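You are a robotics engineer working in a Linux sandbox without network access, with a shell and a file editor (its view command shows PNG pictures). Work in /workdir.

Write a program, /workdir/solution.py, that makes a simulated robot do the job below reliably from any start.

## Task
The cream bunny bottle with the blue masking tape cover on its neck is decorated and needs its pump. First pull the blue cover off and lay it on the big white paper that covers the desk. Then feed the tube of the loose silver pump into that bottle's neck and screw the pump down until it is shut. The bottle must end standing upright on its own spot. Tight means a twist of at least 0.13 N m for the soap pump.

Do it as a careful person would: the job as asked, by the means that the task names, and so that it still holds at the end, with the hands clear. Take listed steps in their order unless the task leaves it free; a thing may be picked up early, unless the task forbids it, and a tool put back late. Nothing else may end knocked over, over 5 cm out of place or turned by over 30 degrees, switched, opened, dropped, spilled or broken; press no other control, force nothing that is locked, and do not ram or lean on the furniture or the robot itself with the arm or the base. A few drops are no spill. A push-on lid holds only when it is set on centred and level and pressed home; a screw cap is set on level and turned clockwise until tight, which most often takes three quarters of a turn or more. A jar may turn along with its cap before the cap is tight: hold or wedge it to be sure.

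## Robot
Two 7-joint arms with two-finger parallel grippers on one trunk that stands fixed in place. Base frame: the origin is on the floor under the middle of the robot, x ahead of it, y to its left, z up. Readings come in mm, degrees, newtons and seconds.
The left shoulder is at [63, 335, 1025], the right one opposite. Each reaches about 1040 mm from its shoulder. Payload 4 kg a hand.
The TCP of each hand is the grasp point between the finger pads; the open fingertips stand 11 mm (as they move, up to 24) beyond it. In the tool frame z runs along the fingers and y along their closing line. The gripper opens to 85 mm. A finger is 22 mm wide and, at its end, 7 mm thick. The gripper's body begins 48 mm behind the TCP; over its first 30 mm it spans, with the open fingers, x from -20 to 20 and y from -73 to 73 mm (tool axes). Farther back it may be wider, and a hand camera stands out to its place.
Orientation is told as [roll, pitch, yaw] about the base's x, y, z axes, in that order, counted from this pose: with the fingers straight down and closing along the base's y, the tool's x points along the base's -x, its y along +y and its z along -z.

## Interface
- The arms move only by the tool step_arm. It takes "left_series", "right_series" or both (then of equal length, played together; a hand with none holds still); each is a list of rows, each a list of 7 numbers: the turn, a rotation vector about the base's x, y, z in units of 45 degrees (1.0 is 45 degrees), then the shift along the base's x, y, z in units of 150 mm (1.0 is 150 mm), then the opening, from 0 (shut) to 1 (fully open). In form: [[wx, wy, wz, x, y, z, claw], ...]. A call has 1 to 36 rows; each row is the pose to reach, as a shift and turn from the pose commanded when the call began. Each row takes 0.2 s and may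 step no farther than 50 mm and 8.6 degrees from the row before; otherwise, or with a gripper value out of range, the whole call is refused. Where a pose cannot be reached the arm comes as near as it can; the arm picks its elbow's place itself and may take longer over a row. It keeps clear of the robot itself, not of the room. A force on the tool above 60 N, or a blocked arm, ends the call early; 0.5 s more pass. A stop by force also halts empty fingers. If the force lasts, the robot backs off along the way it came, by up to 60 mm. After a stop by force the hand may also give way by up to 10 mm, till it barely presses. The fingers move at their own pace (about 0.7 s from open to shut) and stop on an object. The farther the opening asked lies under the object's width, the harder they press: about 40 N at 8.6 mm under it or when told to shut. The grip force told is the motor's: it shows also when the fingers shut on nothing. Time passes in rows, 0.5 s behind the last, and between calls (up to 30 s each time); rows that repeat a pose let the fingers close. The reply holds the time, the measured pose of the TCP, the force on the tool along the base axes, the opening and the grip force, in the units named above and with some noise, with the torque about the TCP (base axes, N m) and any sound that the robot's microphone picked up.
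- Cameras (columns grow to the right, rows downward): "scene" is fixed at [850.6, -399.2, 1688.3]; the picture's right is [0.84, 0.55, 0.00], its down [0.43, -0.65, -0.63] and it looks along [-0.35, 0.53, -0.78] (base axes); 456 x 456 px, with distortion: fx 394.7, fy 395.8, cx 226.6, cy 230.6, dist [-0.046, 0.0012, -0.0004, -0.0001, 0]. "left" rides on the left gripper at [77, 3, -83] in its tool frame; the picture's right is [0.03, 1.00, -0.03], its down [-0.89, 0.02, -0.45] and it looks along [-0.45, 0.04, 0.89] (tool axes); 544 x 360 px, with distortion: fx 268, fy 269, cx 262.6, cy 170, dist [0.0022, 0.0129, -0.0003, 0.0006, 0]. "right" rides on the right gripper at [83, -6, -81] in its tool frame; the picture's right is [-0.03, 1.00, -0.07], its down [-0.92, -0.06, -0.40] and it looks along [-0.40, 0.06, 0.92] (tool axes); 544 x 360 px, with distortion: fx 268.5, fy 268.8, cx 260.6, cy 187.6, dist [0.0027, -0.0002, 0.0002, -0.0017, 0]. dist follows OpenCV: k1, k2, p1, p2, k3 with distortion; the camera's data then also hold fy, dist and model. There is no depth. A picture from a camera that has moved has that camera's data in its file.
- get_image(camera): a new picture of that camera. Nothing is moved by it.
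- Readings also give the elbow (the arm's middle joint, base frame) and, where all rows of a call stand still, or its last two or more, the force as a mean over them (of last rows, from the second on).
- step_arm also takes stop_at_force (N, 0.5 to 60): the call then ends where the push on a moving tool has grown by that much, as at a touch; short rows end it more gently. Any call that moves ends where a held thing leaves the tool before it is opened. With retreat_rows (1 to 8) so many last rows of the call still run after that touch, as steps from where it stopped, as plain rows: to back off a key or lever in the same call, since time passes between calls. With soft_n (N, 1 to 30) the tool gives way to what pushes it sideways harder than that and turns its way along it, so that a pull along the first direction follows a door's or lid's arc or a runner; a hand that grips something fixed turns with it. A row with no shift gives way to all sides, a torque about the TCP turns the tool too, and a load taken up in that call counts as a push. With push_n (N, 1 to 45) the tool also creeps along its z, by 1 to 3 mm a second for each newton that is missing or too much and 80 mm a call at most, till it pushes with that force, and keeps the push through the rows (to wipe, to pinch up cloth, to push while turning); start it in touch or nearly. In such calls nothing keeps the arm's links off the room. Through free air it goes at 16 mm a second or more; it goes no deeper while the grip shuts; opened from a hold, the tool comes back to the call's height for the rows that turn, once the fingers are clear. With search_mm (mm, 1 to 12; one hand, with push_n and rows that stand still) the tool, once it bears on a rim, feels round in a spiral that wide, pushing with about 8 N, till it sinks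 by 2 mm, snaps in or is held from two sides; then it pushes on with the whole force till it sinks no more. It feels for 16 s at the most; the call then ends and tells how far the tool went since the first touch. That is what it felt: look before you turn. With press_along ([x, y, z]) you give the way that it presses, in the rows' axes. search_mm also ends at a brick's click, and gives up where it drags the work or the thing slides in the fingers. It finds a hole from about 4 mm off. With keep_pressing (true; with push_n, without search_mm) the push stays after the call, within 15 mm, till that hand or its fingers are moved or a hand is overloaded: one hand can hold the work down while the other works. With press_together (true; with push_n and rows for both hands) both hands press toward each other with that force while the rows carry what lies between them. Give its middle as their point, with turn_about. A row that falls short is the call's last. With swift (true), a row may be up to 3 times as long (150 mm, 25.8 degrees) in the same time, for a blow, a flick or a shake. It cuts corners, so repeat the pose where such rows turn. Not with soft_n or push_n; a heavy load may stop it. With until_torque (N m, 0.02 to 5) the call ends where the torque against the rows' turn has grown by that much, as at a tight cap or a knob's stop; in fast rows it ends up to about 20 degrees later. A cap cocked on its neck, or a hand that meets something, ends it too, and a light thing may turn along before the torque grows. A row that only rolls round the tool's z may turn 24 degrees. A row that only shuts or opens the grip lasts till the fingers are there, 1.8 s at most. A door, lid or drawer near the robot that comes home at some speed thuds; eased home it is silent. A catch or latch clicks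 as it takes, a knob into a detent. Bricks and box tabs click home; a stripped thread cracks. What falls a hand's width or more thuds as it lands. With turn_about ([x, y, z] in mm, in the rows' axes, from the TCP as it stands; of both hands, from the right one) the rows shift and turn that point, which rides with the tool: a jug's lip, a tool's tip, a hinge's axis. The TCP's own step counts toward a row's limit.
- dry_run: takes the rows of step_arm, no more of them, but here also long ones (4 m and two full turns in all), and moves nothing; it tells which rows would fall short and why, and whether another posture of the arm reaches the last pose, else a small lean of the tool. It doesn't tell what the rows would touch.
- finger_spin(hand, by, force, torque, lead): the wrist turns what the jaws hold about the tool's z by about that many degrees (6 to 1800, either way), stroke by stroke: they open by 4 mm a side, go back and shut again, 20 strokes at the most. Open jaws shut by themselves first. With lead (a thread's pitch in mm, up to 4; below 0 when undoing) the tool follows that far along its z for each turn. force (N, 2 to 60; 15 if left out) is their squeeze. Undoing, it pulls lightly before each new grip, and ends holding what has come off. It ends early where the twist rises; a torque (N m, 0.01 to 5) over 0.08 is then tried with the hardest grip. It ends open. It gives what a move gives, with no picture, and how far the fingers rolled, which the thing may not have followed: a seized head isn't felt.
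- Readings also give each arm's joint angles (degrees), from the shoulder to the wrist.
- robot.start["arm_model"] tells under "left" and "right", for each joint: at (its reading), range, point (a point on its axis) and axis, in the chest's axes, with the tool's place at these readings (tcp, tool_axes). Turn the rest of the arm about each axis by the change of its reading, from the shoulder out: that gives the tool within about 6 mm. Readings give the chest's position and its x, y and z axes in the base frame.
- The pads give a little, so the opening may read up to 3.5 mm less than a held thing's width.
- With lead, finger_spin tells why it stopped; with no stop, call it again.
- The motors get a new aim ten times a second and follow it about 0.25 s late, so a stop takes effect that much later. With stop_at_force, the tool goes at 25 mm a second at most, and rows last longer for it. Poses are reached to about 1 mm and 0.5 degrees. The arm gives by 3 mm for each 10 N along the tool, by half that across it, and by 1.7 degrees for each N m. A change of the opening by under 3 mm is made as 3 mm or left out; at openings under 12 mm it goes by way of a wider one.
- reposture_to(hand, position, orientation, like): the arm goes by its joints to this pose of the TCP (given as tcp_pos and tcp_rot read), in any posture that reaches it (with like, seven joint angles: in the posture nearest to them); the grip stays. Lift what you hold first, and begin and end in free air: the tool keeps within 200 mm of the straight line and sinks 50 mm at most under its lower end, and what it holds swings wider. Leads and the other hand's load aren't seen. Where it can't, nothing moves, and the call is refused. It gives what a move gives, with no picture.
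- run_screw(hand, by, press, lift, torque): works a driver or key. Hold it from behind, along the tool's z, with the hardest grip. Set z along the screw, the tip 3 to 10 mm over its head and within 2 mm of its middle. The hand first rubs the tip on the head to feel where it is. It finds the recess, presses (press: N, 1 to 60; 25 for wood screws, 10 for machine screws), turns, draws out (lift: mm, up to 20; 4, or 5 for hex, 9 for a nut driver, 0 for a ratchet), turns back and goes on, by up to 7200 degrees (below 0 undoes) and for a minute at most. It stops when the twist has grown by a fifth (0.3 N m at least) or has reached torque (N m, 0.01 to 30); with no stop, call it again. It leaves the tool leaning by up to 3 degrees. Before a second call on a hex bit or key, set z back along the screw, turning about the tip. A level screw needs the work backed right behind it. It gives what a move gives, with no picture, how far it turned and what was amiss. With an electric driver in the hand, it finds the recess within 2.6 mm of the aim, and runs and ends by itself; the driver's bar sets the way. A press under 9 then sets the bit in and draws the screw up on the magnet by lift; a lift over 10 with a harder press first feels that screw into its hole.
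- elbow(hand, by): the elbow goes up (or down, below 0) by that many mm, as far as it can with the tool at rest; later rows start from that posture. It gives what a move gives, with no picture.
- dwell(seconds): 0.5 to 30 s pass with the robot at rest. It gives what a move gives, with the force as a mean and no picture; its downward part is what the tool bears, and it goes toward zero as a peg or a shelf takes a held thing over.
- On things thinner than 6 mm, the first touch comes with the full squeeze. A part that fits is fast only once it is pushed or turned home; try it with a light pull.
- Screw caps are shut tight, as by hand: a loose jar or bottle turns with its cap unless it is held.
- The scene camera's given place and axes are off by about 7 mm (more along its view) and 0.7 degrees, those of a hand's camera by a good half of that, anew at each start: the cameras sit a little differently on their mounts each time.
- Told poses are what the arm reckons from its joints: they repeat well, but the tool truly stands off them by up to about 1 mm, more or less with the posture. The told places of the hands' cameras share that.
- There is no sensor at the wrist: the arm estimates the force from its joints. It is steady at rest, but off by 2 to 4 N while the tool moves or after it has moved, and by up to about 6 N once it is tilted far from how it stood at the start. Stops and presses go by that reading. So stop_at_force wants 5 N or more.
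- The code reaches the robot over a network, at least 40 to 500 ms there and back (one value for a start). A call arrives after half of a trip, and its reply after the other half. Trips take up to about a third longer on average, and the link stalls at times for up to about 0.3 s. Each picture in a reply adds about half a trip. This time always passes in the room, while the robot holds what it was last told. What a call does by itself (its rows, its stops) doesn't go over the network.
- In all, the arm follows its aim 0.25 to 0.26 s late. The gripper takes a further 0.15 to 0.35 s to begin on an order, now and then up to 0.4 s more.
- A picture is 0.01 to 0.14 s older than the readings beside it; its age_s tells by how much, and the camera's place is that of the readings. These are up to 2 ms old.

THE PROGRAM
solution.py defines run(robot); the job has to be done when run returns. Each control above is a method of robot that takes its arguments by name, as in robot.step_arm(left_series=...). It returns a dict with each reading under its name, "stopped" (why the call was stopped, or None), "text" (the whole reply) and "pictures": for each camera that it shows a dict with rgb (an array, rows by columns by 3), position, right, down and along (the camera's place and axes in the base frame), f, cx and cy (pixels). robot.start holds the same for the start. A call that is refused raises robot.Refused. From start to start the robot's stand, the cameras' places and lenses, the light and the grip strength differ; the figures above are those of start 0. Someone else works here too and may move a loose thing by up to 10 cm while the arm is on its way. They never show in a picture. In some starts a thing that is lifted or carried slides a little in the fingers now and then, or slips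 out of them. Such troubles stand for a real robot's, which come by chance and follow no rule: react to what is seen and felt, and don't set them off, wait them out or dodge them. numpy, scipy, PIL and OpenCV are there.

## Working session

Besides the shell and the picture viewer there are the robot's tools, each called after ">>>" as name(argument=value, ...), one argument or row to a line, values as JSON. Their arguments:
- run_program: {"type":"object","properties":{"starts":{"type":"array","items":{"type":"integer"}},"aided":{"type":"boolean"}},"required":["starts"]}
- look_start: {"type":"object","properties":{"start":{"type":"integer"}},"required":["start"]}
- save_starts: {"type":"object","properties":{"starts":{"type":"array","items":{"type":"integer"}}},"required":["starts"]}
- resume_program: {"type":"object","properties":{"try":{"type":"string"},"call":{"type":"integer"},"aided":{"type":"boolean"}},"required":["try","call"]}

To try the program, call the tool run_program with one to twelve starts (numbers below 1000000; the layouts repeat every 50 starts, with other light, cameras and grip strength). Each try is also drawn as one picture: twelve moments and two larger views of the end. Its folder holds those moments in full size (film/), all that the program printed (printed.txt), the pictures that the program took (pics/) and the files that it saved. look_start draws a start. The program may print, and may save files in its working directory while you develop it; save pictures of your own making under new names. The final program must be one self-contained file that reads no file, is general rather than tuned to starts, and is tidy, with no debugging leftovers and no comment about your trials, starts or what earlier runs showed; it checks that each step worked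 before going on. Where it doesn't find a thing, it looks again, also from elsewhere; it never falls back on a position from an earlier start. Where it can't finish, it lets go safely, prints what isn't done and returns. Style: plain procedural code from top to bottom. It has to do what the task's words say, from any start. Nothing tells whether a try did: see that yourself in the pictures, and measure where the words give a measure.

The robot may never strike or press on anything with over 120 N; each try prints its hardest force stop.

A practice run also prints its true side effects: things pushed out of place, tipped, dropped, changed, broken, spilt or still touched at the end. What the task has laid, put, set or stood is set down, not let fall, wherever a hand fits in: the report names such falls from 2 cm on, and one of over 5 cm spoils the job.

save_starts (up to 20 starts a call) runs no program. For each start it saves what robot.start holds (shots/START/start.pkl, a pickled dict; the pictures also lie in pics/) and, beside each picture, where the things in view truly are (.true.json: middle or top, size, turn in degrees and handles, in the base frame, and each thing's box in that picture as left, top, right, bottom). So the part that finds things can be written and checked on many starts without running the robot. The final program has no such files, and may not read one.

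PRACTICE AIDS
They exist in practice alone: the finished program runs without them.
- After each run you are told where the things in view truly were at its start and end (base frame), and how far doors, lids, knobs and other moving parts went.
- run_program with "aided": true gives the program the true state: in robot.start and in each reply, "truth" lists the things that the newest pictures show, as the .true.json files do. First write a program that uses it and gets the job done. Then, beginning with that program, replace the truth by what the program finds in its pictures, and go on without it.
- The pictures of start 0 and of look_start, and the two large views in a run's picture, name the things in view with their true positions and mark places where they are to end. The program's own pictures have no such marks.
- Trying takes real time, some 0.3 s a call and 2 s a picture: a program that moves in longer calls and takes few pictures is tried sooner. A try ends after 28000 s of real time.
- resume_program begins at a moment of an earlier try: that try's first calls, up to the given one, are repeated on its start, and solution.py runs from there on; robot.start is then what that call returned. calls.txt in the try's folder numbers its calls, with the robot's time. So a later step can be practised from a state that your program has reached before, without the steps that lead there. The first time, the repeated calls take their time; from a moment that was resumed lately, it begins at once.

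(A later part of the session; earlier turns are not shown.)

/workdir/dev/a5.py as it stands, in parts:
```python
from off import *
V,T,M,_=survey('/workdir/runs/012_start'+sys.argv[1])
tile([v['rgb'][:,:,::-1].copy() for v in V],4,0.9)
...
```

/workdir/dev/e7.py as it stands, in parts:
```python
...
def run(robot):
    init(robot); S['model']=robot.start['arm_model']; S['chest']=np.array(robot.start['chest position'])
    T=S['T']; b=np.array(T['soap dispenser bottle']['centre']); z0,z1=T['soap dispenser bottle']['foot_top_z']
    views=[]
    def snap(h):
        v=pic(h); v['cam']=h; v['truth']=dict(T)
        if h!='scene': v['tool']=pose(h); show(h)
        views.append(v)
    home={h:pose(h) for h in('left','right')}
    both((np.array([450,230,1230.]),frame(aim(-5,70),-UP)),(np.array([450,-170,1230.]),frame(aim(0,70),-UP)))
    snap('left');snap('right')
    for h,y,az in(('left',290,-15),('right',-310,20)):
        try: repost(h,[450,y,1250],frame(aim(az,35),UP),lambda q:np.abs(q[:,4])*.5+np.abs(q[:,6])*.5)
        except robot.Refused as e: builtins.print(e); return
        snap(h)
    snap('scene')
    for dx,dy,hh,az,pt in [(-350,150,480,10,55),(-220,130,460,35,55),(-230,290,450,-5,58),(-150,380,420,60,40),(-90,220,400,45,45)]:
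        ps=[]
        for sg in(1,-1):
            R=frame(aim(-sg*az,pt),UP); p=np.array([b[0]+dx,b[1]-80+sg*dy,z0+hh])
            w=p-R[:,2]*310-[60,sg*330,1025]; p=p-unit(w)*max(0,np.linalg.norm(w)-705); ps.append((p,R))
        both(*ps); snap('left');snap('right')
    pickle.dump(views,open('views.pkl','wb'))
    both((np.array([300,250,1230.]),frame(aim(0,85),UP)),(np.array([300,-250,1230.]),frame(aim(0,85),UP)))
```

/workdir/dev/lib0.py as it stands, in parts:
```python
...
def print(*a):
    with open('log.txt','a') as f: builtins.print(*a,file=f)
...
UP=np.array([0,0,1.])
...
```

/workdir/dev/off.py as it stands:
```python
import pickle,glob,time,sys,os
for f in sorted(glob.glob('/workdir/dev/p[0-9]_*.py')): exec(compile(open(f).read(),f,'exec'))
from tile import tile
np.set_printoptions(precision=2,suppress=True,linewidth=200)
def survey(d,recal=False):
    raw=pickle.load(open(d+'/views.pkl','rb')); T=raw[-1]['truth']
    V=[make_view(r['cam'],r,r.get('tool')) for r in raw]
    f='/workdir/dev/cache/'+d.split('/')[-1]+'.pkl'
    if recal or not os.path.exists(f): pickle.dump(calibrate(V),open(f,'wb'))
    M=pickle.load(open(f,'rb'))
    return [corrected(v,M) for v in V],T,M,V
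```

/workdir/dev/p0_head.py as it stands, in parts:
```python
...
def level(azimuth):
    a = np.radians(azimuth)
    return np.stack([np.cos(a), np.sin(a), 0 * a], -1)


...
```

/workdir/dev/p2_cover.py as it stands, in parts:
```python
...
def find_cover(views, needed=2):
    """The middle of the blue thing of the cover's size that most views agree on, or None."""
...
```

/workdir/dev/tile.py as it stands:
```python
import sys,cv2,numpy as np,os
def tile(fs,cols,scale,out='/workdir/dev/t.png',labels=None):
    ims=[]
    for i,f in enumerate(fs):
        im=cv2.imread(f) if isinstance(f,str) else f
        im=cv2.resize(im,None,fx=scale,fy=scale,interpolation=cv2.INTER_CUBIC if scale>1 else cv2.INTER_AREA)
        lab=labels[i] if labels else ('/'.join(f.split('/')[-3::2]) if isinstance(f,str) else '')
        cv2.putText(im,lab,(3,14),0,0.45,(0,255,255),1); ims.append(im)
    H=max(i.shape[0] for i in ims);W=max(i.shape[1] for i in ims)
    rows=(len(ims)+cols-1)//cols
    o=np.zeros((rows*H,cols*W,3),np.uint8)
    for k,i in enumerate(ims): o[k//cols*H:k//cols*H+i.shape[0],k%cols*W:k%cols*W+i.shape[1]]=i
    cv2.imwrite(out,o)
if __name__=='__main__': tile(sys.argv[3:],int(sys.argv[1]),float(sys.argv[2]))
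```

View /workdir/dev/t.png

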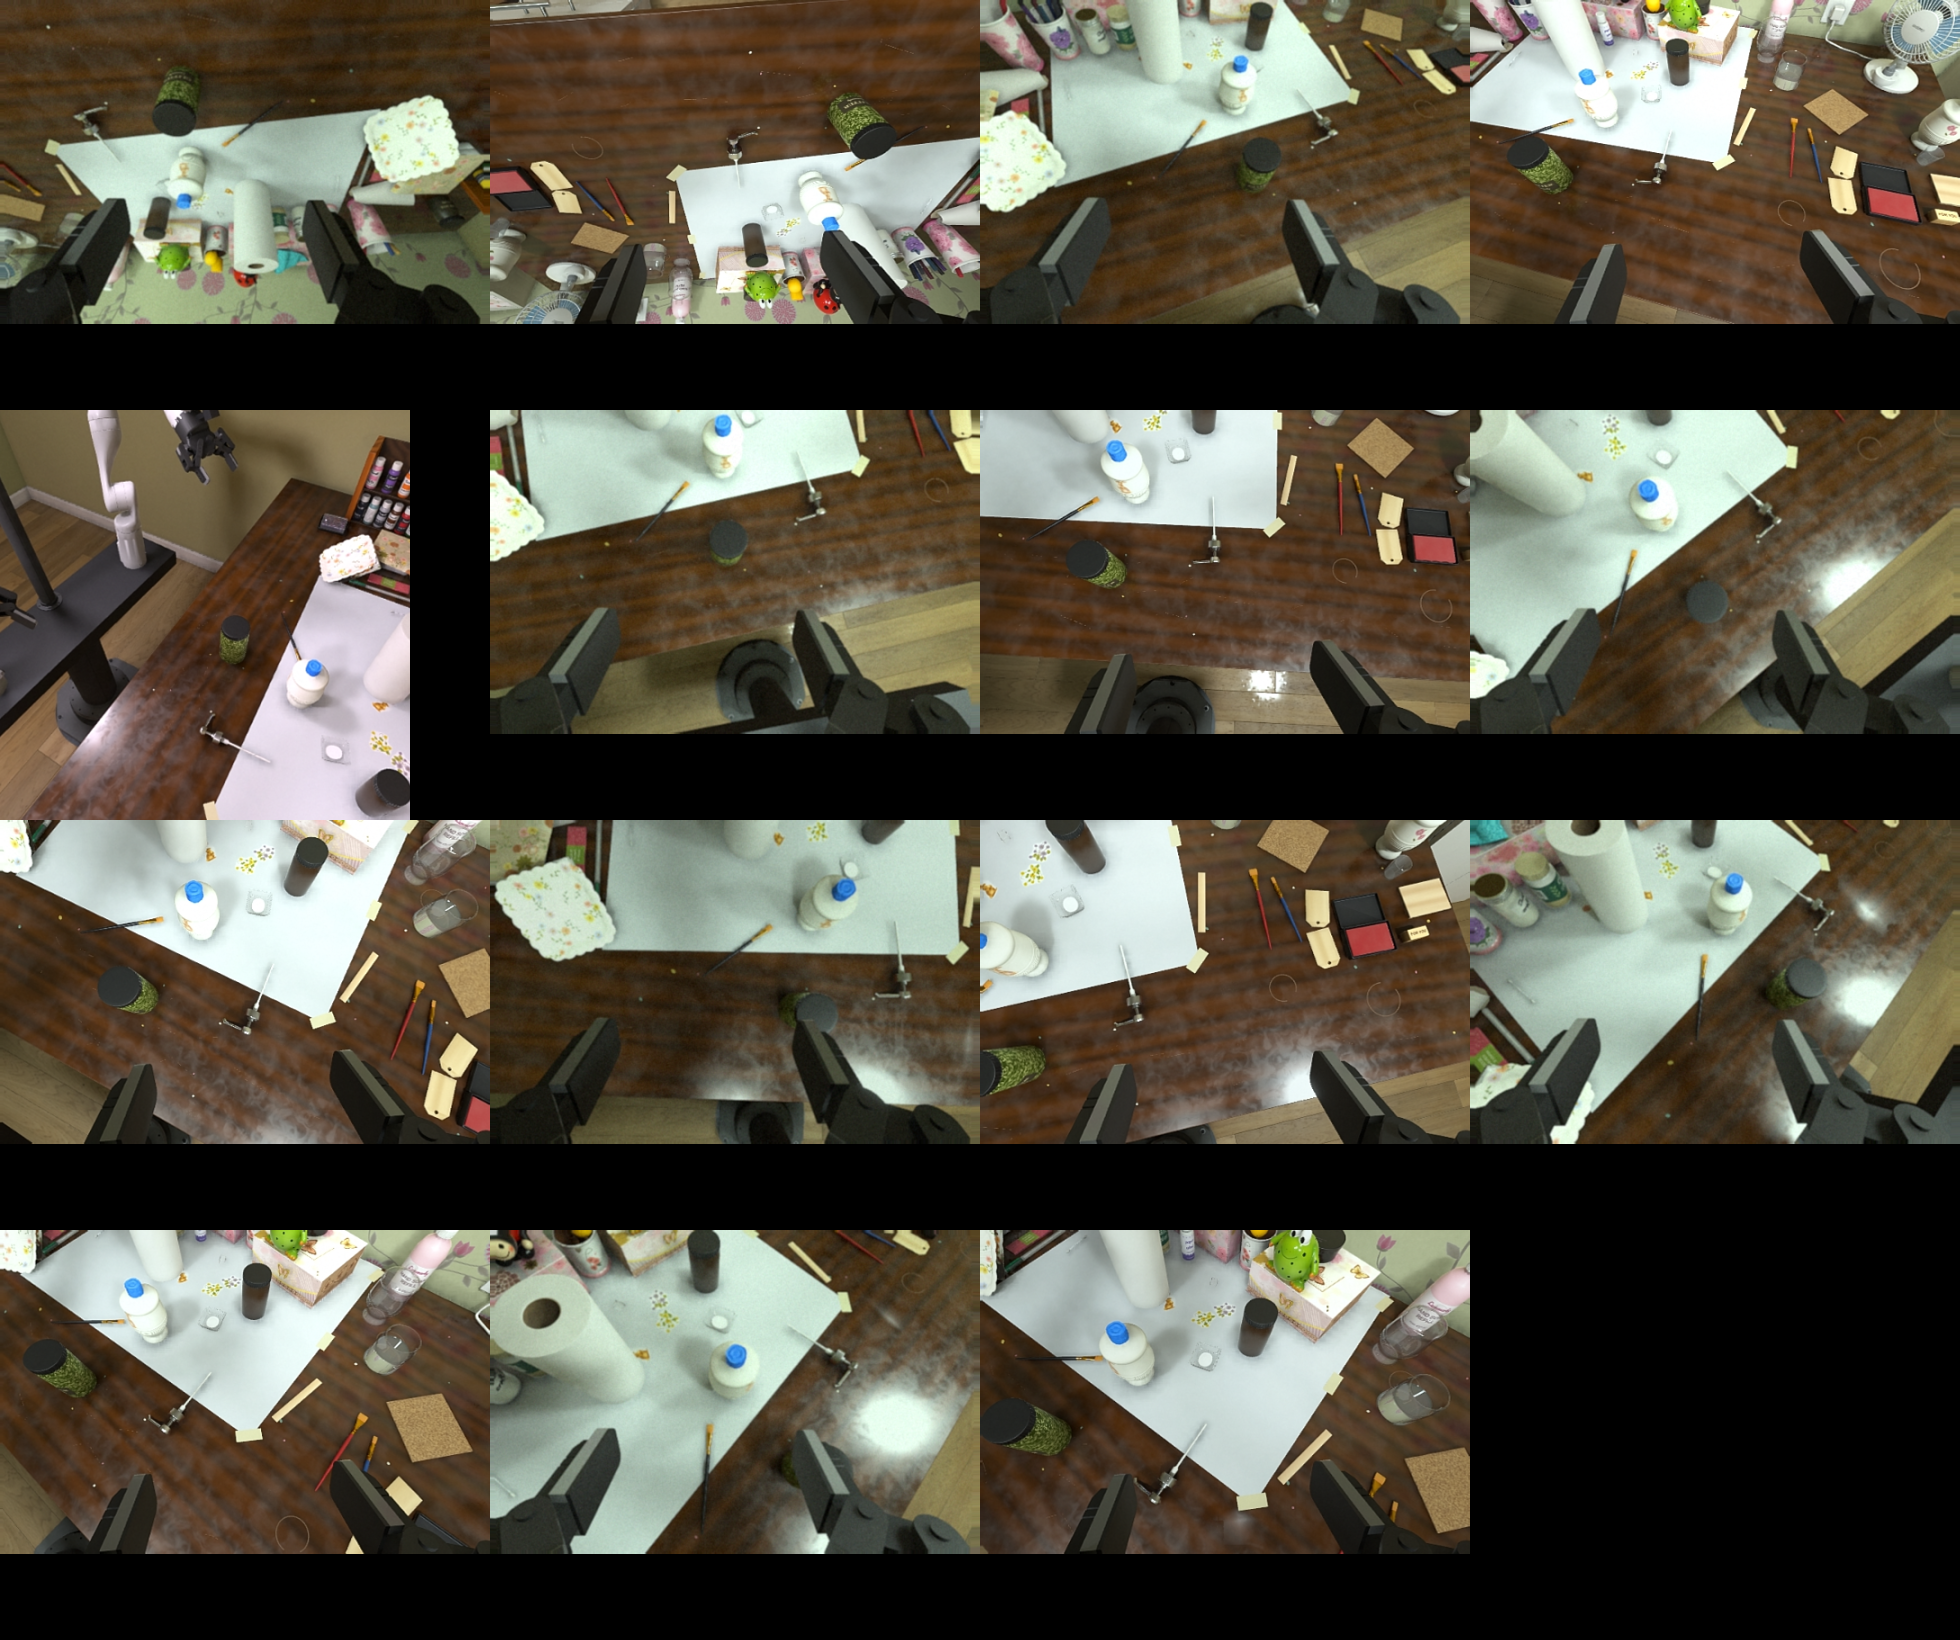

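```bash
cd /workdir && cat > dev/a6.py <<'E'
from off import *
def plan_view(view,image,corner,cell,shape):
    """rows along x, cols along y"""
    P=view['lens']@view['axes'].T
    H=P@np.column_stack([[0,cell,0],[cell,0,0],corner-view['eye']])
    return cv2.warpPerspective(image,H,shape[::-1],flags=cv2.INTER_LINEAR|cv2.WARP_INVERSE_MAP)
def prep(v):
    g=np.log(cv2.GaussianBlur(v['rgb'].astype(np.float32),(0,0),0.8).mean(2)+20)
    g[v['visible']==0]=np.nan; g[[0,-1]]=np.nan; g[:,[0,-1]]=np.nan
    return g
def coh(V,G,corner,cell,shape,eps=0.02):
    s=np.zeros(shape+(2,),np.float32); e=np.zeros(shape,np.float32); n=e.copy()
    for v,g in zip(V,G):
        o=plan_view(v,g,corner,cell,shape)
        d=np.dstack([cv2.Sobel(o,-1,1,0),cv2.Sobel(o,-1,0,1)])/8
        ok=(o>0)
        d=np.nan_to_num(d); m=cv2.magnitude(d[...,0],d[...,1])
        k=1/np.sqrt(m*m+eps*eps)
        s+=d*k[...,None]; e+=(m*k)**2; n+=ok
    return ((s**2).sum(2)-e)/np.maximum(n*(n-1),30),n
outs=[]
for st in sys.argv[1:]:
    V,T,M,_=survey('/workdir/runs/012_start'+st)
    b=np.array(T['soap dispenser bottle']['centre']); z0=T['soap dispenser bottle']['foot_top_z'][0]
    G=[prep(v) for v in V]; cell=2; shape=(330,500)
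    t=time.time()
    hs=np.arange(0,272,4.)
    C=np.array([cv2.GaussianBlur(coh(V,G,np.array([b[0]-430,b[1]-520,z0+h]),cell,shape)[0],(0,0),2) for h in hs])
    zs=np.arange(-10,11,1.); sc=[coh(V,G,np.array([b[0]-430,b[1]-520,z0+h]),cell,shape)[0].mean() for h in zs]
    print(st,time.time()-t,'desk',zs[np.argmax(sc)],np.array(sc)*100)
    mos=np.nanmedian([np.where(plan_view(v,v['visible'],np.array([b[0]-430,b[1]-520,z0]),cell,shape)[...,None]>0,plan_view(v,v['rgb'],np.array([b[0]-430,b[1]-520,z0]),cell,shape),np.nan) for v in V],0)
    mos=np.nan_to_num(mos).astype(np.uint8)[:,:,::-1].copy()
    best=C.max(0); H=hs[C.argmax(0)]
    col=cv2.applyColorMap((H/270*255).astype(np.uint8),cv2.COLORMAP_JET)
    im=(col*np.clip(best/0.25,0,1)[...,None]).astype(np.uint8)
    for k,tt in T.items():
        if 'size' in tt and 'pump' not in k and 'brush' not in k:
            c=(int((tt['centre'][1]-b[1]+520)/cell),int((tt['centre'][0]-b[0]+430)/cell))
            cv2.circle(mos,c,int(tt['size'][0]/2/cell),(0,0,255),1); cv2.putText(mos,'%d'%(tt['foot_top_z'][1]-z0),c,0,.4,(0,255,255))
    outs+= [mos,im]
tile(outs,4,1)
E
cd dev && python3 a6.py 0 1 6 9 10 12 2>&1 | grep -v Warn
```

```text
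  mos=np.nanmedian([np.where(plan_view(v,v['visible'],np.array([b[0]-430,b[1]-520,z0]),cell,shape)[...,None]>0,plan_view(v,v['rgb'],np.array([b[0]-430,b[1]-520,z0]),cell,shape),np.nan) for v in V],0)
0 4.14012336730957 desk 0.0 [11.9  12.62 13.36 14.12 14.88 15.62 16.31 16.93 17.42 17.76 17.91 17.85 17.6  17.18 16.63 15.99 15.29 14.56 13.81 13.07 12.36]
1 3.76113224029541 desk 1.0 [12.89 13.66 14.45 15.27 16.1  16.94 17.75 18.5  19.16 19.66 19.99 20.09 19.95 19.62 19.1  18.45 17.7  16.88 16.02 15.16 14.31]
6 3.776960849761963 desk 0.0 [13.92 14.73 15.55 16.39 17.22 18.02 18.76 19.41 19.91 20.24 20.37 20.3  20.04 19.61 19.02 18.33 17.57 16.76 15.94 15.12 14.32]
9 3.7878470420837402 desk 0.0 [13.29 14.01 14.75 15.49 16.24 16.96 17.65 18.25 18.75 19.11 19.29 19.28 19.07 18.68 18.13 17.46 16.72 15.93 15.12 14.31 13.51]
10 3.6511361598968506 desk -1.0 [13.14 13.88 14.65 15.43 16.19 16.9  17.52 18.01 18.33 18.46 18.39 18.13 17.7  17.16 16.53 15.85 15.15 14.42 13.71 13.02 12.37]
12 3.7197375297546387 desk 0.0 [14.18 14.99 15.82 16.67 17.52 18.36 19.14 19.84 20.4  20.8  21.02 21.   20.76 20.34 19.77 19.1  18.35 17.54 16.72 15.9  15.1 ]
```

View /workdir/dev/t.png

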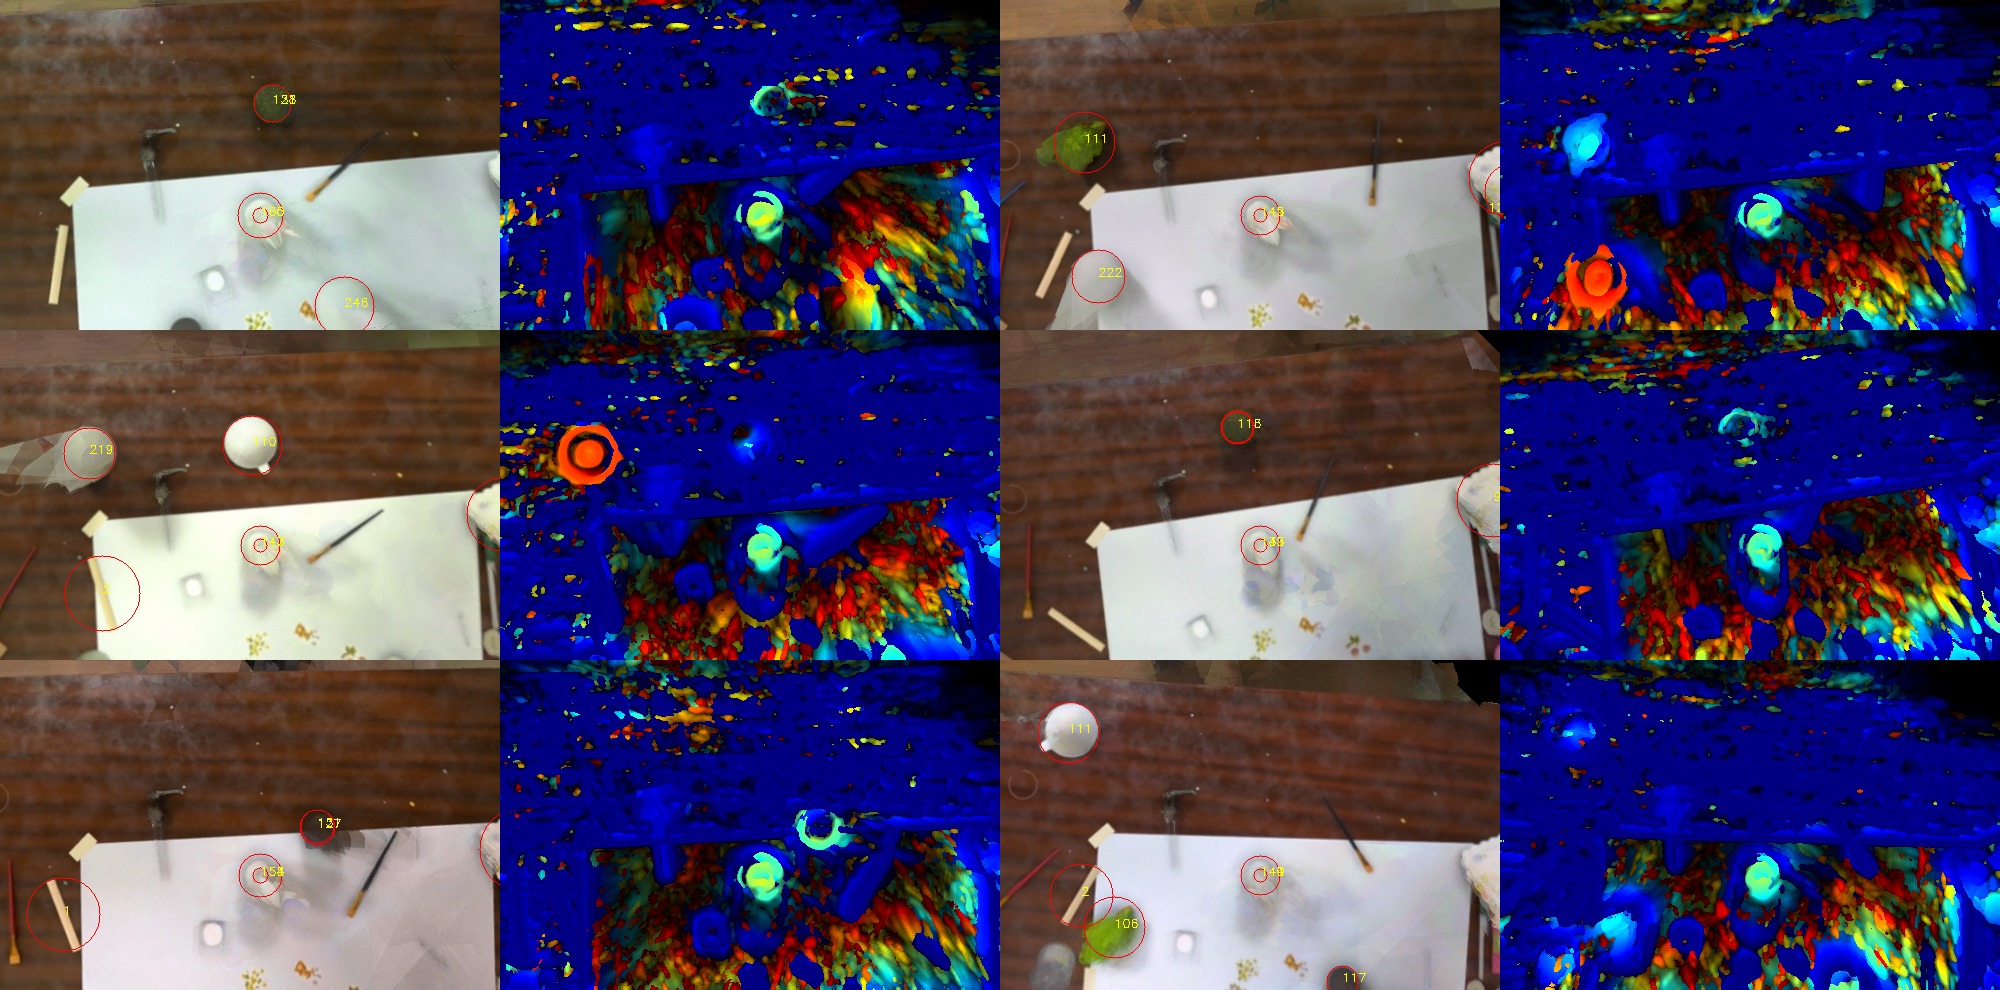

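```bash
cd /workdir && cat > dev/p3_desk.py <<'E'
# ---------------------------------------------------------------- the desk and what stands on it

def from_above(view, image, corner, cell, shape):
    """The image laid onto a level grid (rows along x, columns along y); NaN where unseen."""
    steps = np.column_stack([[0, cell, 0], [cell, 0, 0], corner - view["eye"]])
    return cv2.warpPerspective(image, view["lens"] @ view["axes"].T @ steps, shape[::-1],
                               flags=cv2.INTER_LINEAR | cv2.WARP_INVERSE_MAP, borderValue=[np.nan] * 4)


def tones(view, blur=0.8):
    """Log brightness, redness and greenness of a view; NaN behind the fingers."""
    logs = np.log(cv2.GaussianBlur(view["rgb"].astype(np.float32), (0, 0), blur) + 20)
    image = logs @ np.float32([[1 / 3, 1, -1], [1 / 3, 0, 2], [1 / 3, -1, -1]])
    image[view["visible"] == 0] = np.nan
    return image


def find_desk_height(views, cover):
    """The height at which the grain of the desk lines up best in all views."""
    images = [tones(v)[..., 0].copy() for v in views]
    heights = cover[2] - np.arange(115.0, 175.0)
    scores = []
    for z in heights:
        total, own = 0, 0
        for view, image in zip(views, images):
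            flat = from_above(view, image, np.array([cover[0] - 330, cover[1] - 450, z]), 2, (170, 380))
            slope = np.nan_to_num(np.dstack([cv2.Sobel(flat, -1, 1, 0), cv2.Sobel(flat, -1, 0, 1)]))
            slope /= np.sqrt((slope ** 2).sum(2, keepdims=True) + 0.01)
            total, own = total + slope, own + (slope ** 2).sum()
        scores.append((total ** 2).sum() - own)
    k = int(np.clip(np.argmax(scores), 1, len(scores) - 2))
    before, peak, after = scores[k - 1:k + 2]
    return heights[k] - np.clip((after - before) / (4 * peak - 2 * before - 2 * after), -1, 1)


def middle(stack):
    """The median along the first axis, leaving out NaN."""
    known = np.isfinite(stack).sum(0, keepdims=True)
    return np.take_along_axis(np.sort(stack, 0), known // 2, 0)[0]


E
cat > dev/a7.py <<'E'
from off import *
outs=[]
for st in sys.argv[1:]:
    V,T,M,_=survey('/workdir/runs/012_start'+st)
    b=np.array(T['soap dispenser bottle']['centre']); z0=T['soap dispenser bottle']['foot_top_z'][0]
    t=time.time()
    cell=4; shape=(190,290); corner=np.array([b[0]-460,b[1]-600,z0])
    I=[tones(v,1.2) for v in V]
    O=np.array([from_above(v,i,corner,cell,shape) for v,i in zip(V,I)])
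    for it in range(2):
        mos=middle(O)
        th=(np.nanpercentile(mos[...,0],10)+np.nanpercentile(mos[...,0],90))/2
        for k in range(len(V)):
            ok=np.isfinite(O[k][...,0])
            lo,hi=[ok&((mos[...,0]>th)==s)&((O[k][...,0]>th)==s) for s in(0,1)]
            if lo.sum()<50 or hi.sum()<50: continue
            x=[np.median(O[k][m][:,0]) for m in(lo,hi)]; d=np.array([np.median((mos-O[k])[m],0) for m in(lo,hi)])
            for A in(O[k],I[k]):
                w=np.clip((A[...,:1]-x[0])/(x[1]-x[0]),0,1); A+=d[0]+w*(d[1]-d[0])
    mos=middle(O)
    J=[]
    for v,i in zip(V,I):
        H=v['lens']@v['axes'].T@np.column_stack([[0,cell,0],[cell,0,0],corner-v['eye']])
        exp=cv2.warpPerspective(mos,H,i.shape[1::-1],borderValue=[np.nan]*4)
        sur=np.nan_to_num(np.minimum(np.linalg.norm((i-exp)*[1,1,1],axis=2),0.5),nan=0.15).astype(np.float32)
        sur[v['visible']==0]=np.nan
        J.append(np.dstack([i,sur]))
    hs=np.arange(10,272,8.); SU=[];SP=[]
    for h in hs:
        A=np.array([from_above(v,j,corner+UP*h,cell,shape) for v,j in zip(V,J)])
        n=np.isfinite(A[...,0]).sum(0); m=middle(A[...,:3])
        SP.append(np.nansum(np.minimum(np.linalg.norm(A[...,:3]-m,axis=3),0.5),0)/np.maximum(n-1,1))
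        SU.append(np.nansum(A[...,3],0)/np.maximum(n,5))
    SU=np.array(SU);SP=np.array(SP)
    sc=ndimage.gaussian_filter(SU-SP,(0,1,1))
    print(st,time.time()-t)
    rgb=np.nan_to_num(np.exp(mos@np.linalg.inv(np.float32([[1 / 3, 1, -1], [1 / 3, 0, 2], [1 / 3, -1, -1]])))-20).clip(0,255).astype(np.uint8)[:,:,::-1].copy()
    H=((sc>0.12)*hs[:,None,None]).max(0)
    im=cv2.applyColorMap((H/270*255).astype(np.uint8),cv2.COLORMAP_JET)
    im2=cv2.applyColorMap((sc.max(0)/.4*255).clip(0,255).astype(np.uint8),cv2.COLORMAP_JET)
    for k,tt in T.items():
        if 'size' in tt and 'pump' not in k and 'brush' not in k and 'lid' not in k:
            c=(int((tt['centre'][1]-corner[1])/cell),int((tt['centre'][0]-corner[0])/cell))
            for a in(rgb,im): cv2.circle(a,c,int(tt['size'][0]/2/cell),(0,0,255),1)
            cv2.putText(rgb,'%d'%(tt['foot_top_z'][1]-z0),c,0,.3,(0,255,255))
    outs+= [rgb,im,im2]
tile(outs,6,1.15)
E
cd dev && python3 a7.py 0 1 6 9 10 12 14 24 29 40 49 110 2>&1 | grep -v Warn
```

```text
0 2.305236339569092
1 2.2306737899780273
6 2.2552506923675537
9 2.271798610687256
10 2.2846550941467285
12 2.2475132942199707
14 2.2308766841888428
24 2.2674012184143066
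29 2.3214330673217773
40 2.248105764389038
49 2.271819591522217
110 2.2049999237060547
```

View /workdir/dev/t.png

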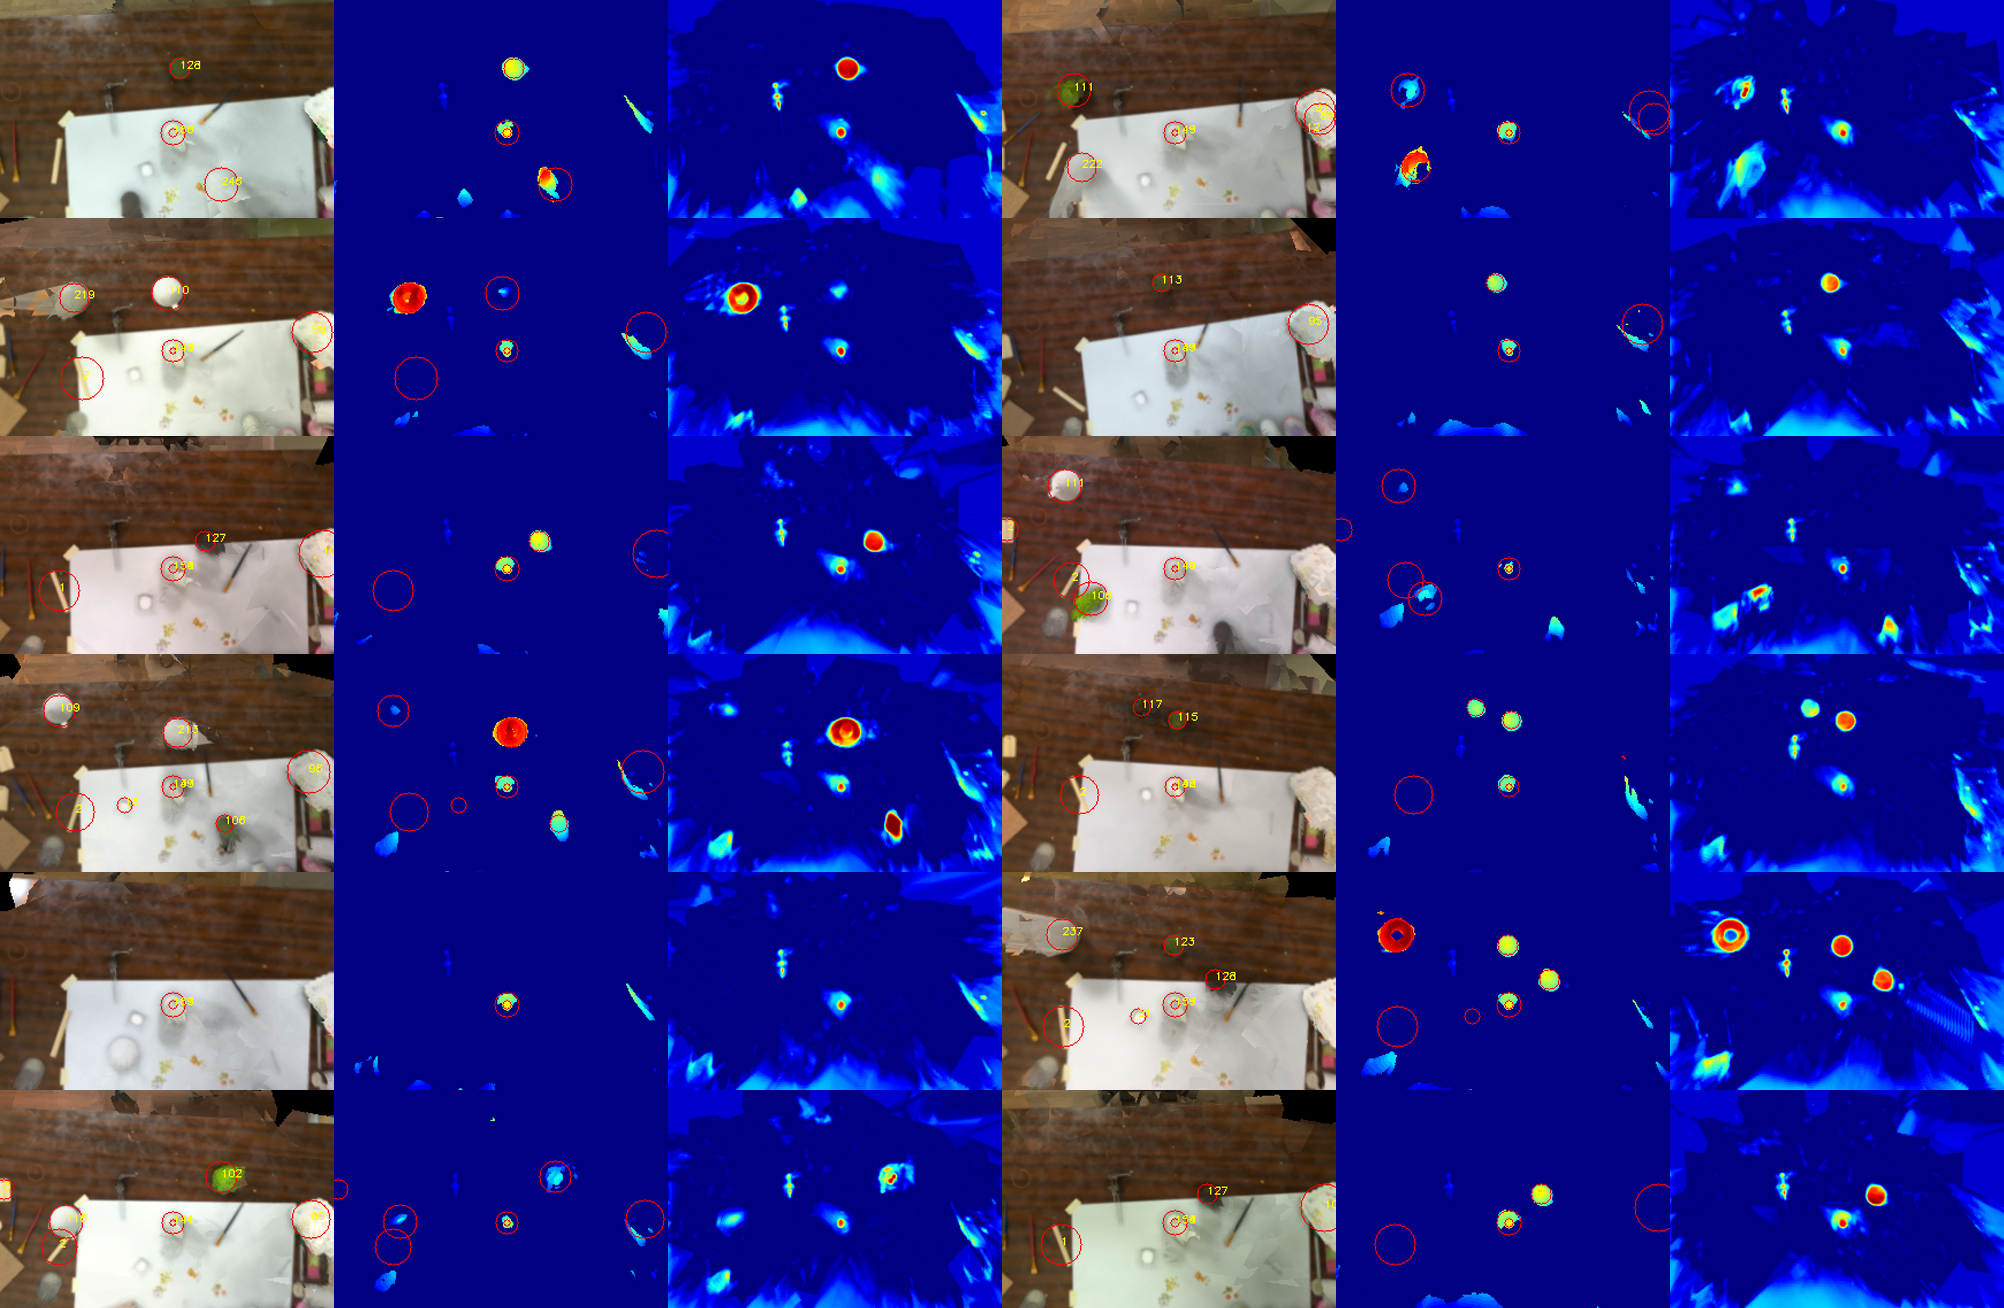

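View /workdir/dev/clutter.png

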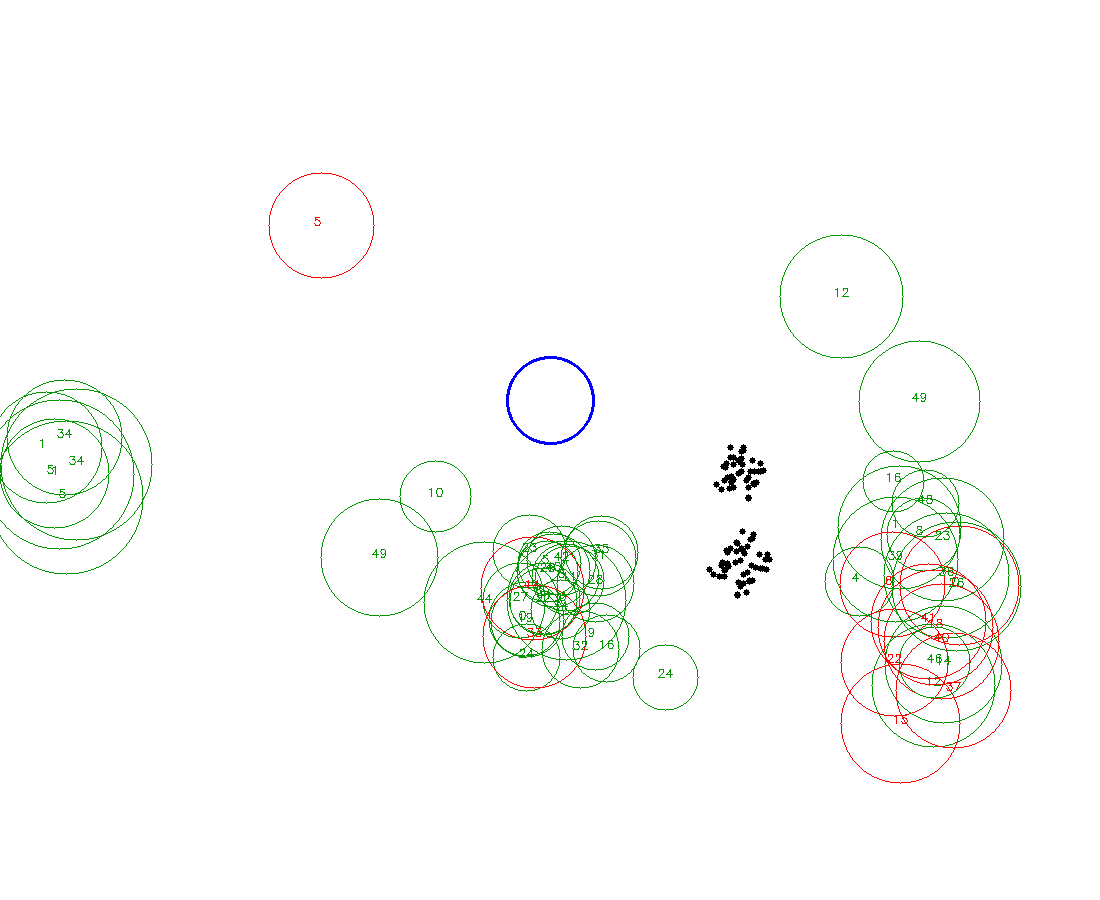

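```bash
cd /workdir && cat dev/clutter.py; ls runs/008_start45/pics runs/010_start45/pics runs/011_start45/pics runs/007_start45/pics runs/006_start45/pics runs/005_start1/pics | grep -v json | tr '\n' ' '
```

```text
import pickle,cv2,numpy as np,json
im=np.full((900,1100,3),255,np.uint8)
def P(x,y): return (int(550-y),int(400-x))
for i in range(50):
    T={}
    for c in ['scene','left','right']:
        for t in json.load(open(f'shots/{i}/pics/000_{c}.true.json'))['things']:
            T[t['name']]=t
    b=np.array(T['soap dispenser bottle']['centre'])
    out=[]
    for n,t in T.items():
        d=np.array(t['centre'])-b
        if 'size' in t and t['foot_top_z'][1]-t['foot_top_z'][0]>50 and 'bottle' not in n and 'pump' not in n:
            out.append((n[:8],int(d[0]),int(d[1]),int(t['size'][0]),int(t['foot_top_z'][1]-t['foot_top_z'][0])))
            col=(0,0,255) if 'roll' in n else (0,150,0)
            cv2.circle(im,P(d[0],d[1]),int(t['size'][0]/2),col,1); cv2.putText(im,str(i),P(d[0],d[1]+8),0,0.4,col)
        if 'pump' in n: cv2.circle(im,P(d[0],d[1]),3,(0,0,0),-1)
    print(i,out)
cv2.circle(im,P(0,0),43,(255,0,0),2)
cv2.imwrite('dev/clutter.png',im)
runs/005_start1/pics: 000_left.png 000_right.png 000_scene.png 002_right.png 004_right.png 007_right.png 008_scene.png 012_left.png 013_scene.png 015_left.png 016_scene.png 019_right.png 020_left.png 021_scene.png  runs/006_start45/pics: 000_left.png 000_right.png 000_scene.png 005_right.png 007_right.png 010_left.png 012_left.png 013_right.png 016_left.png 017_right.png 019_right.png 022_right.png 027_right.png 032_right.png 037_right.png 041_right.png 046_right.png 051_right.png  runs/007_start45/pics: 000_left.png 000_right.png 000_scene.png 009_right.png 011_right.png 012_scene.png 014_right.png 028_right.png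 030_right.png 034_right.png 037_right.png 043_right.png 045_right.png 048_right.png 050_right.png  runs/008_start45/pics: 056_right.png 057_scene.png 059_right.png 060_scene.png 063_right.png 065_right.png 066_scene.png  runs/010_start45/pics: 069_right.png 078_right.png 086_right.png 094_right.png 101_right.png 109_right.png 116_right.png 123_right.png 130_right.png 137_right.png 144_right.png 151_right.png 158_right.png 165_right.png 172_right.png 178_right.png 185_right.png  runs/011_start45/pics: 072_right.png 087_right.png 101_right.png 114_right.png 127_right.png 140_right.png 153_right.png 166_right.png 178_right.png 191_right.png 203_right.png 
```

```bash
cd /workdir && cat >> dev/p3_desk.py <<'E'
def match_exposures(views, corner, cell, shape):
    """The views' tones, shifted to agree on wood and on paper, and their common plan."""
    images = [tones(v, 1.2) for v in views]
    flats = np.array([from_above(v, image, corner, cell, shape) for v, image in zip(views, images)])
    for _ in range(2):
        plan = middle(flats)
        divide = np.nanpercentile(plan[..., 0], [10, 90]).mean()
        for flat, image in zip(flats, images):
            wood = (plan[..., 0] < divide) & (flat[..., 0] < divide)
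            paper = (plan[..., 0] > divide) & (flat[..., 0] > divide)
            if min(wood.sum(), paper.sum()) > 50:
                dark, light = np.median(flat[wood, 0]), np.median(flat[paper, 0])
                low, high = np.median((plan - flat)[wood], 0), np.median((plan - flat)[paper], 0)
                for each in (flat, image):
                    each += low + (high - low) * np.clip((each[..., :1] - dark) / (light - dark), 0, 1)
    return images, middle(flats)


def paper_depths(lightness, offsets):
    """How far inside the sheet's edges each cell lies; offsets count from a point on the sheet."""
    def edge(outward, strip):
        strip = strip & (outward > 0)
        gains = np.cumsum(np.bincount(outward[strip].astype(int), lightness[strip]))
        return np.argmax(gains) - outward

    sheets = []
    for angle in range(-25, 26):
        ahead, aside = offsets @ level(angle), offsets @ level(angle + 90)
        band = (ahead > 0) & (ahead < 250)
        sheets.append(np.minimum.reduce([edge(-ahead, np.abs(aside) < 280), edge(aside, band), edge(-aside, band)]))
    return max(sheets, key=lambda depths: lightness[depths > 0].sum())


def map_desk(views, foot):
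    """A plan of the desk round the bottle's foot: heights of things, and the bare paper."""
    corner, cell, shape = foot - [460, 600, 0], 4, (190, 290)
    places = corner + cell * np.dstack([*np.indices(shape), np.zeros(shape)])
    images, plan = match_exposures(views, corner, cell, shape)
    lightness = np.nan_to_num(np.sign(plan[..., 0] - np.nanpercentile(plan[..., 0], [10, 90]).mean()))
    depths = paper_depths(lightness, places - foot)

    bare = plan.copy()
    for ground, tolerance in ((depths > 6, 0.35), (depths < -6, 0.45)):
        usual = np.nanmedian(plan[ground], 0)
        odd = ground & (np.linalg.norm((plan - usual) * [1, 0.6, 1.5], axis=2) > tolerance)
        bare[odd] = usual
    layers = []
    for view, image in zip(views, images):
        steps = np.column_stack([[0, cell, 0], [cell, 0, 0], corner - view["eye"]])
        expected = cv2.warpPerspective(bare, view["lens"] @ view["axes"].T @ steps, image.shape[1::-1],
                                       borderValue=[np.nan] * 4)
        surprise = np.nan_to_num(np.linalg.norm(image - expected, axis=2), nan=0.1).clip(0, 0.5)
        layers.append(np.dstack([image, surprise + 0 * image[..., 0]]))

    # A point is filled where the views agree on it better than they agree with the bare desk.
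    heights = np.zeros(shape, np.float32)
    for height in range(10, 275, 8):
        stack = np.array([from_above(v, layer, corner + height * UP, cell, shape) for v, layer in zip(views, layers)])
        count = np.isfinite(stack[..., 0]).sum(0)
        scatter = np.nansum(np.linalg.norm(stack[..., :3] - middle(stack[..., :3]), axis=3).clip(0, 0.5), 0)
        evidence = np.nansum(stack[..., 3], 0) / np.maximum(count, 6) - scatter / np.maximum(count - 1, 1)
        heights[ndimage.gaussian_filter(evidence, 1) > 0.11] = height
    # Flat tops come out with a cone on them, which no view can see behind.
    flattened = cv2.morphologyEx(heights, cv2.MORPH_OPEN, cv2.getStructuringElement(cv2.MORPH_ELLIPSE, (13, 13)))
    heights = np.where((flattened > 80) & (heights < flattened + 50), flattened, heights)

    shade = np.nan_to_num(plan)
    marks = np.linalg.norm(cv2.GaussianBlur(shade, (0, 0), 1) - cv2.GaussianBlur(shade, (0, 0), 2.5), axis=2) > 0.02
    room = cell * ndimage.distance_transform_edt(~((marks & (depths > 30)) | (heights > 0)))
    return {"corner": corner, "cell": cell, "places": places, "heights": heights, "room": np.minimum(room, depths), "plan": plan, "depths": depths}


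E
cat > dev/a7.py <<'E'
from off import *
outs=[]
for st in sys.argv[1:]:
    V,T,M,_=survey('/workdir/runs/012_start'+st)
    b=np.array(T['soap dispenser bottle']['centre']); z0=T['soap dispenser bottle']['foot_top_z'][0]
    t=time.time()
    c=find_cover(V); z=find_desk_height(V,c); t1=time.time()
    D=map_desk(V,np.array([*c[:2],z])); corner=D['corner'];cell=D['cell']
    print(st,'%.1f %.1f'%(t1-t,time.time()-t1),'dz %.1f'%(z-z0),'s %.3f %.3f'%((c[2]-z)/139,T['soap dispenser bottle']['size'][2]/145))
    rgb=np.nan_to_num(np.exp(D['plan']@np.linalg.inv(np.float32([[1 / 3, 1, -1], [1 / 3, 0, 2], [1 / 3, -1, -1]])))-20).clip(0,255).astype(np.uint8)[:,:,::-1].copy()
    im=cv2.applyColorMap((D['heights']/270*255).clip(0,255).astype(np.uint8),cv2.COLORMAP_JET)
    im2=cv2.applyColorMap((D['room']/100*255).clip(0,255).astype(np.uint8),cv2.COLORMAP_JET)
    rgb[np.abs(D['depths'])<2]=(255,0,0)
    for k,tt in T.items():
        if 'size' in tt and 'pump' not in k and 'brush' not in k and 'lid' not in k:
            c=(int((tt['centre'][1]-corner[1])/cell),int((tt['centre'][0]-corner[0])/cell))
            for a in(rgb,im): cv2.circle(a,c,int(tt['size'][0]/2/cell),(0,0,255),1)
            cv2.putText(rgb,'%d'%(tt['foot_top_z'][1]-z0),c,0,.3,(0,255,255))
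            try: cv2.putText(im,'%d'%D['heights'][c[1]-5:c[1]+6,c[0]-5:c[0]+6].max(),(c[0]+8,c[1]),0,.3,(255,255,255))
            except: pass
    outs+= [rgb,im,im2]
tile(outs,6,1.15)
E
cd dev && python3 a7.py 0 1 6 9 10 12 14 24 29 40 49 110 2>&1 | grep -v Warn
```

```text
0 1.8 2.4 dz 0.0 s 1.107 1.103
1 1.9 2.4 dz 0.5 s 1.000 1.000
6 1.9 2.4 dz -0.2 s 0.987 0.986
9 1.9 2.4 dz 0.0 s 0.956 0.959
10 1.8 2.3 dz -1.3 s 1.069 1.062
12 1.9 2.3 dz -0.1 s 0.967 0.966
14 1.8 2.4 dz -0.6 s 0.960 0.959
24 1.8 2.3 dz 0.2 s 0.956 0.959
29 1.8 2.4 dz -2.4 s 1.093 1.097
40 1.7 2.2 dz 1.6 s 1.069 1.069
49 1.7 2.3 dz 0.4 s 0.966 0.966
110 1.8 2.3 dz 0.4 s 1.064 1.062
```

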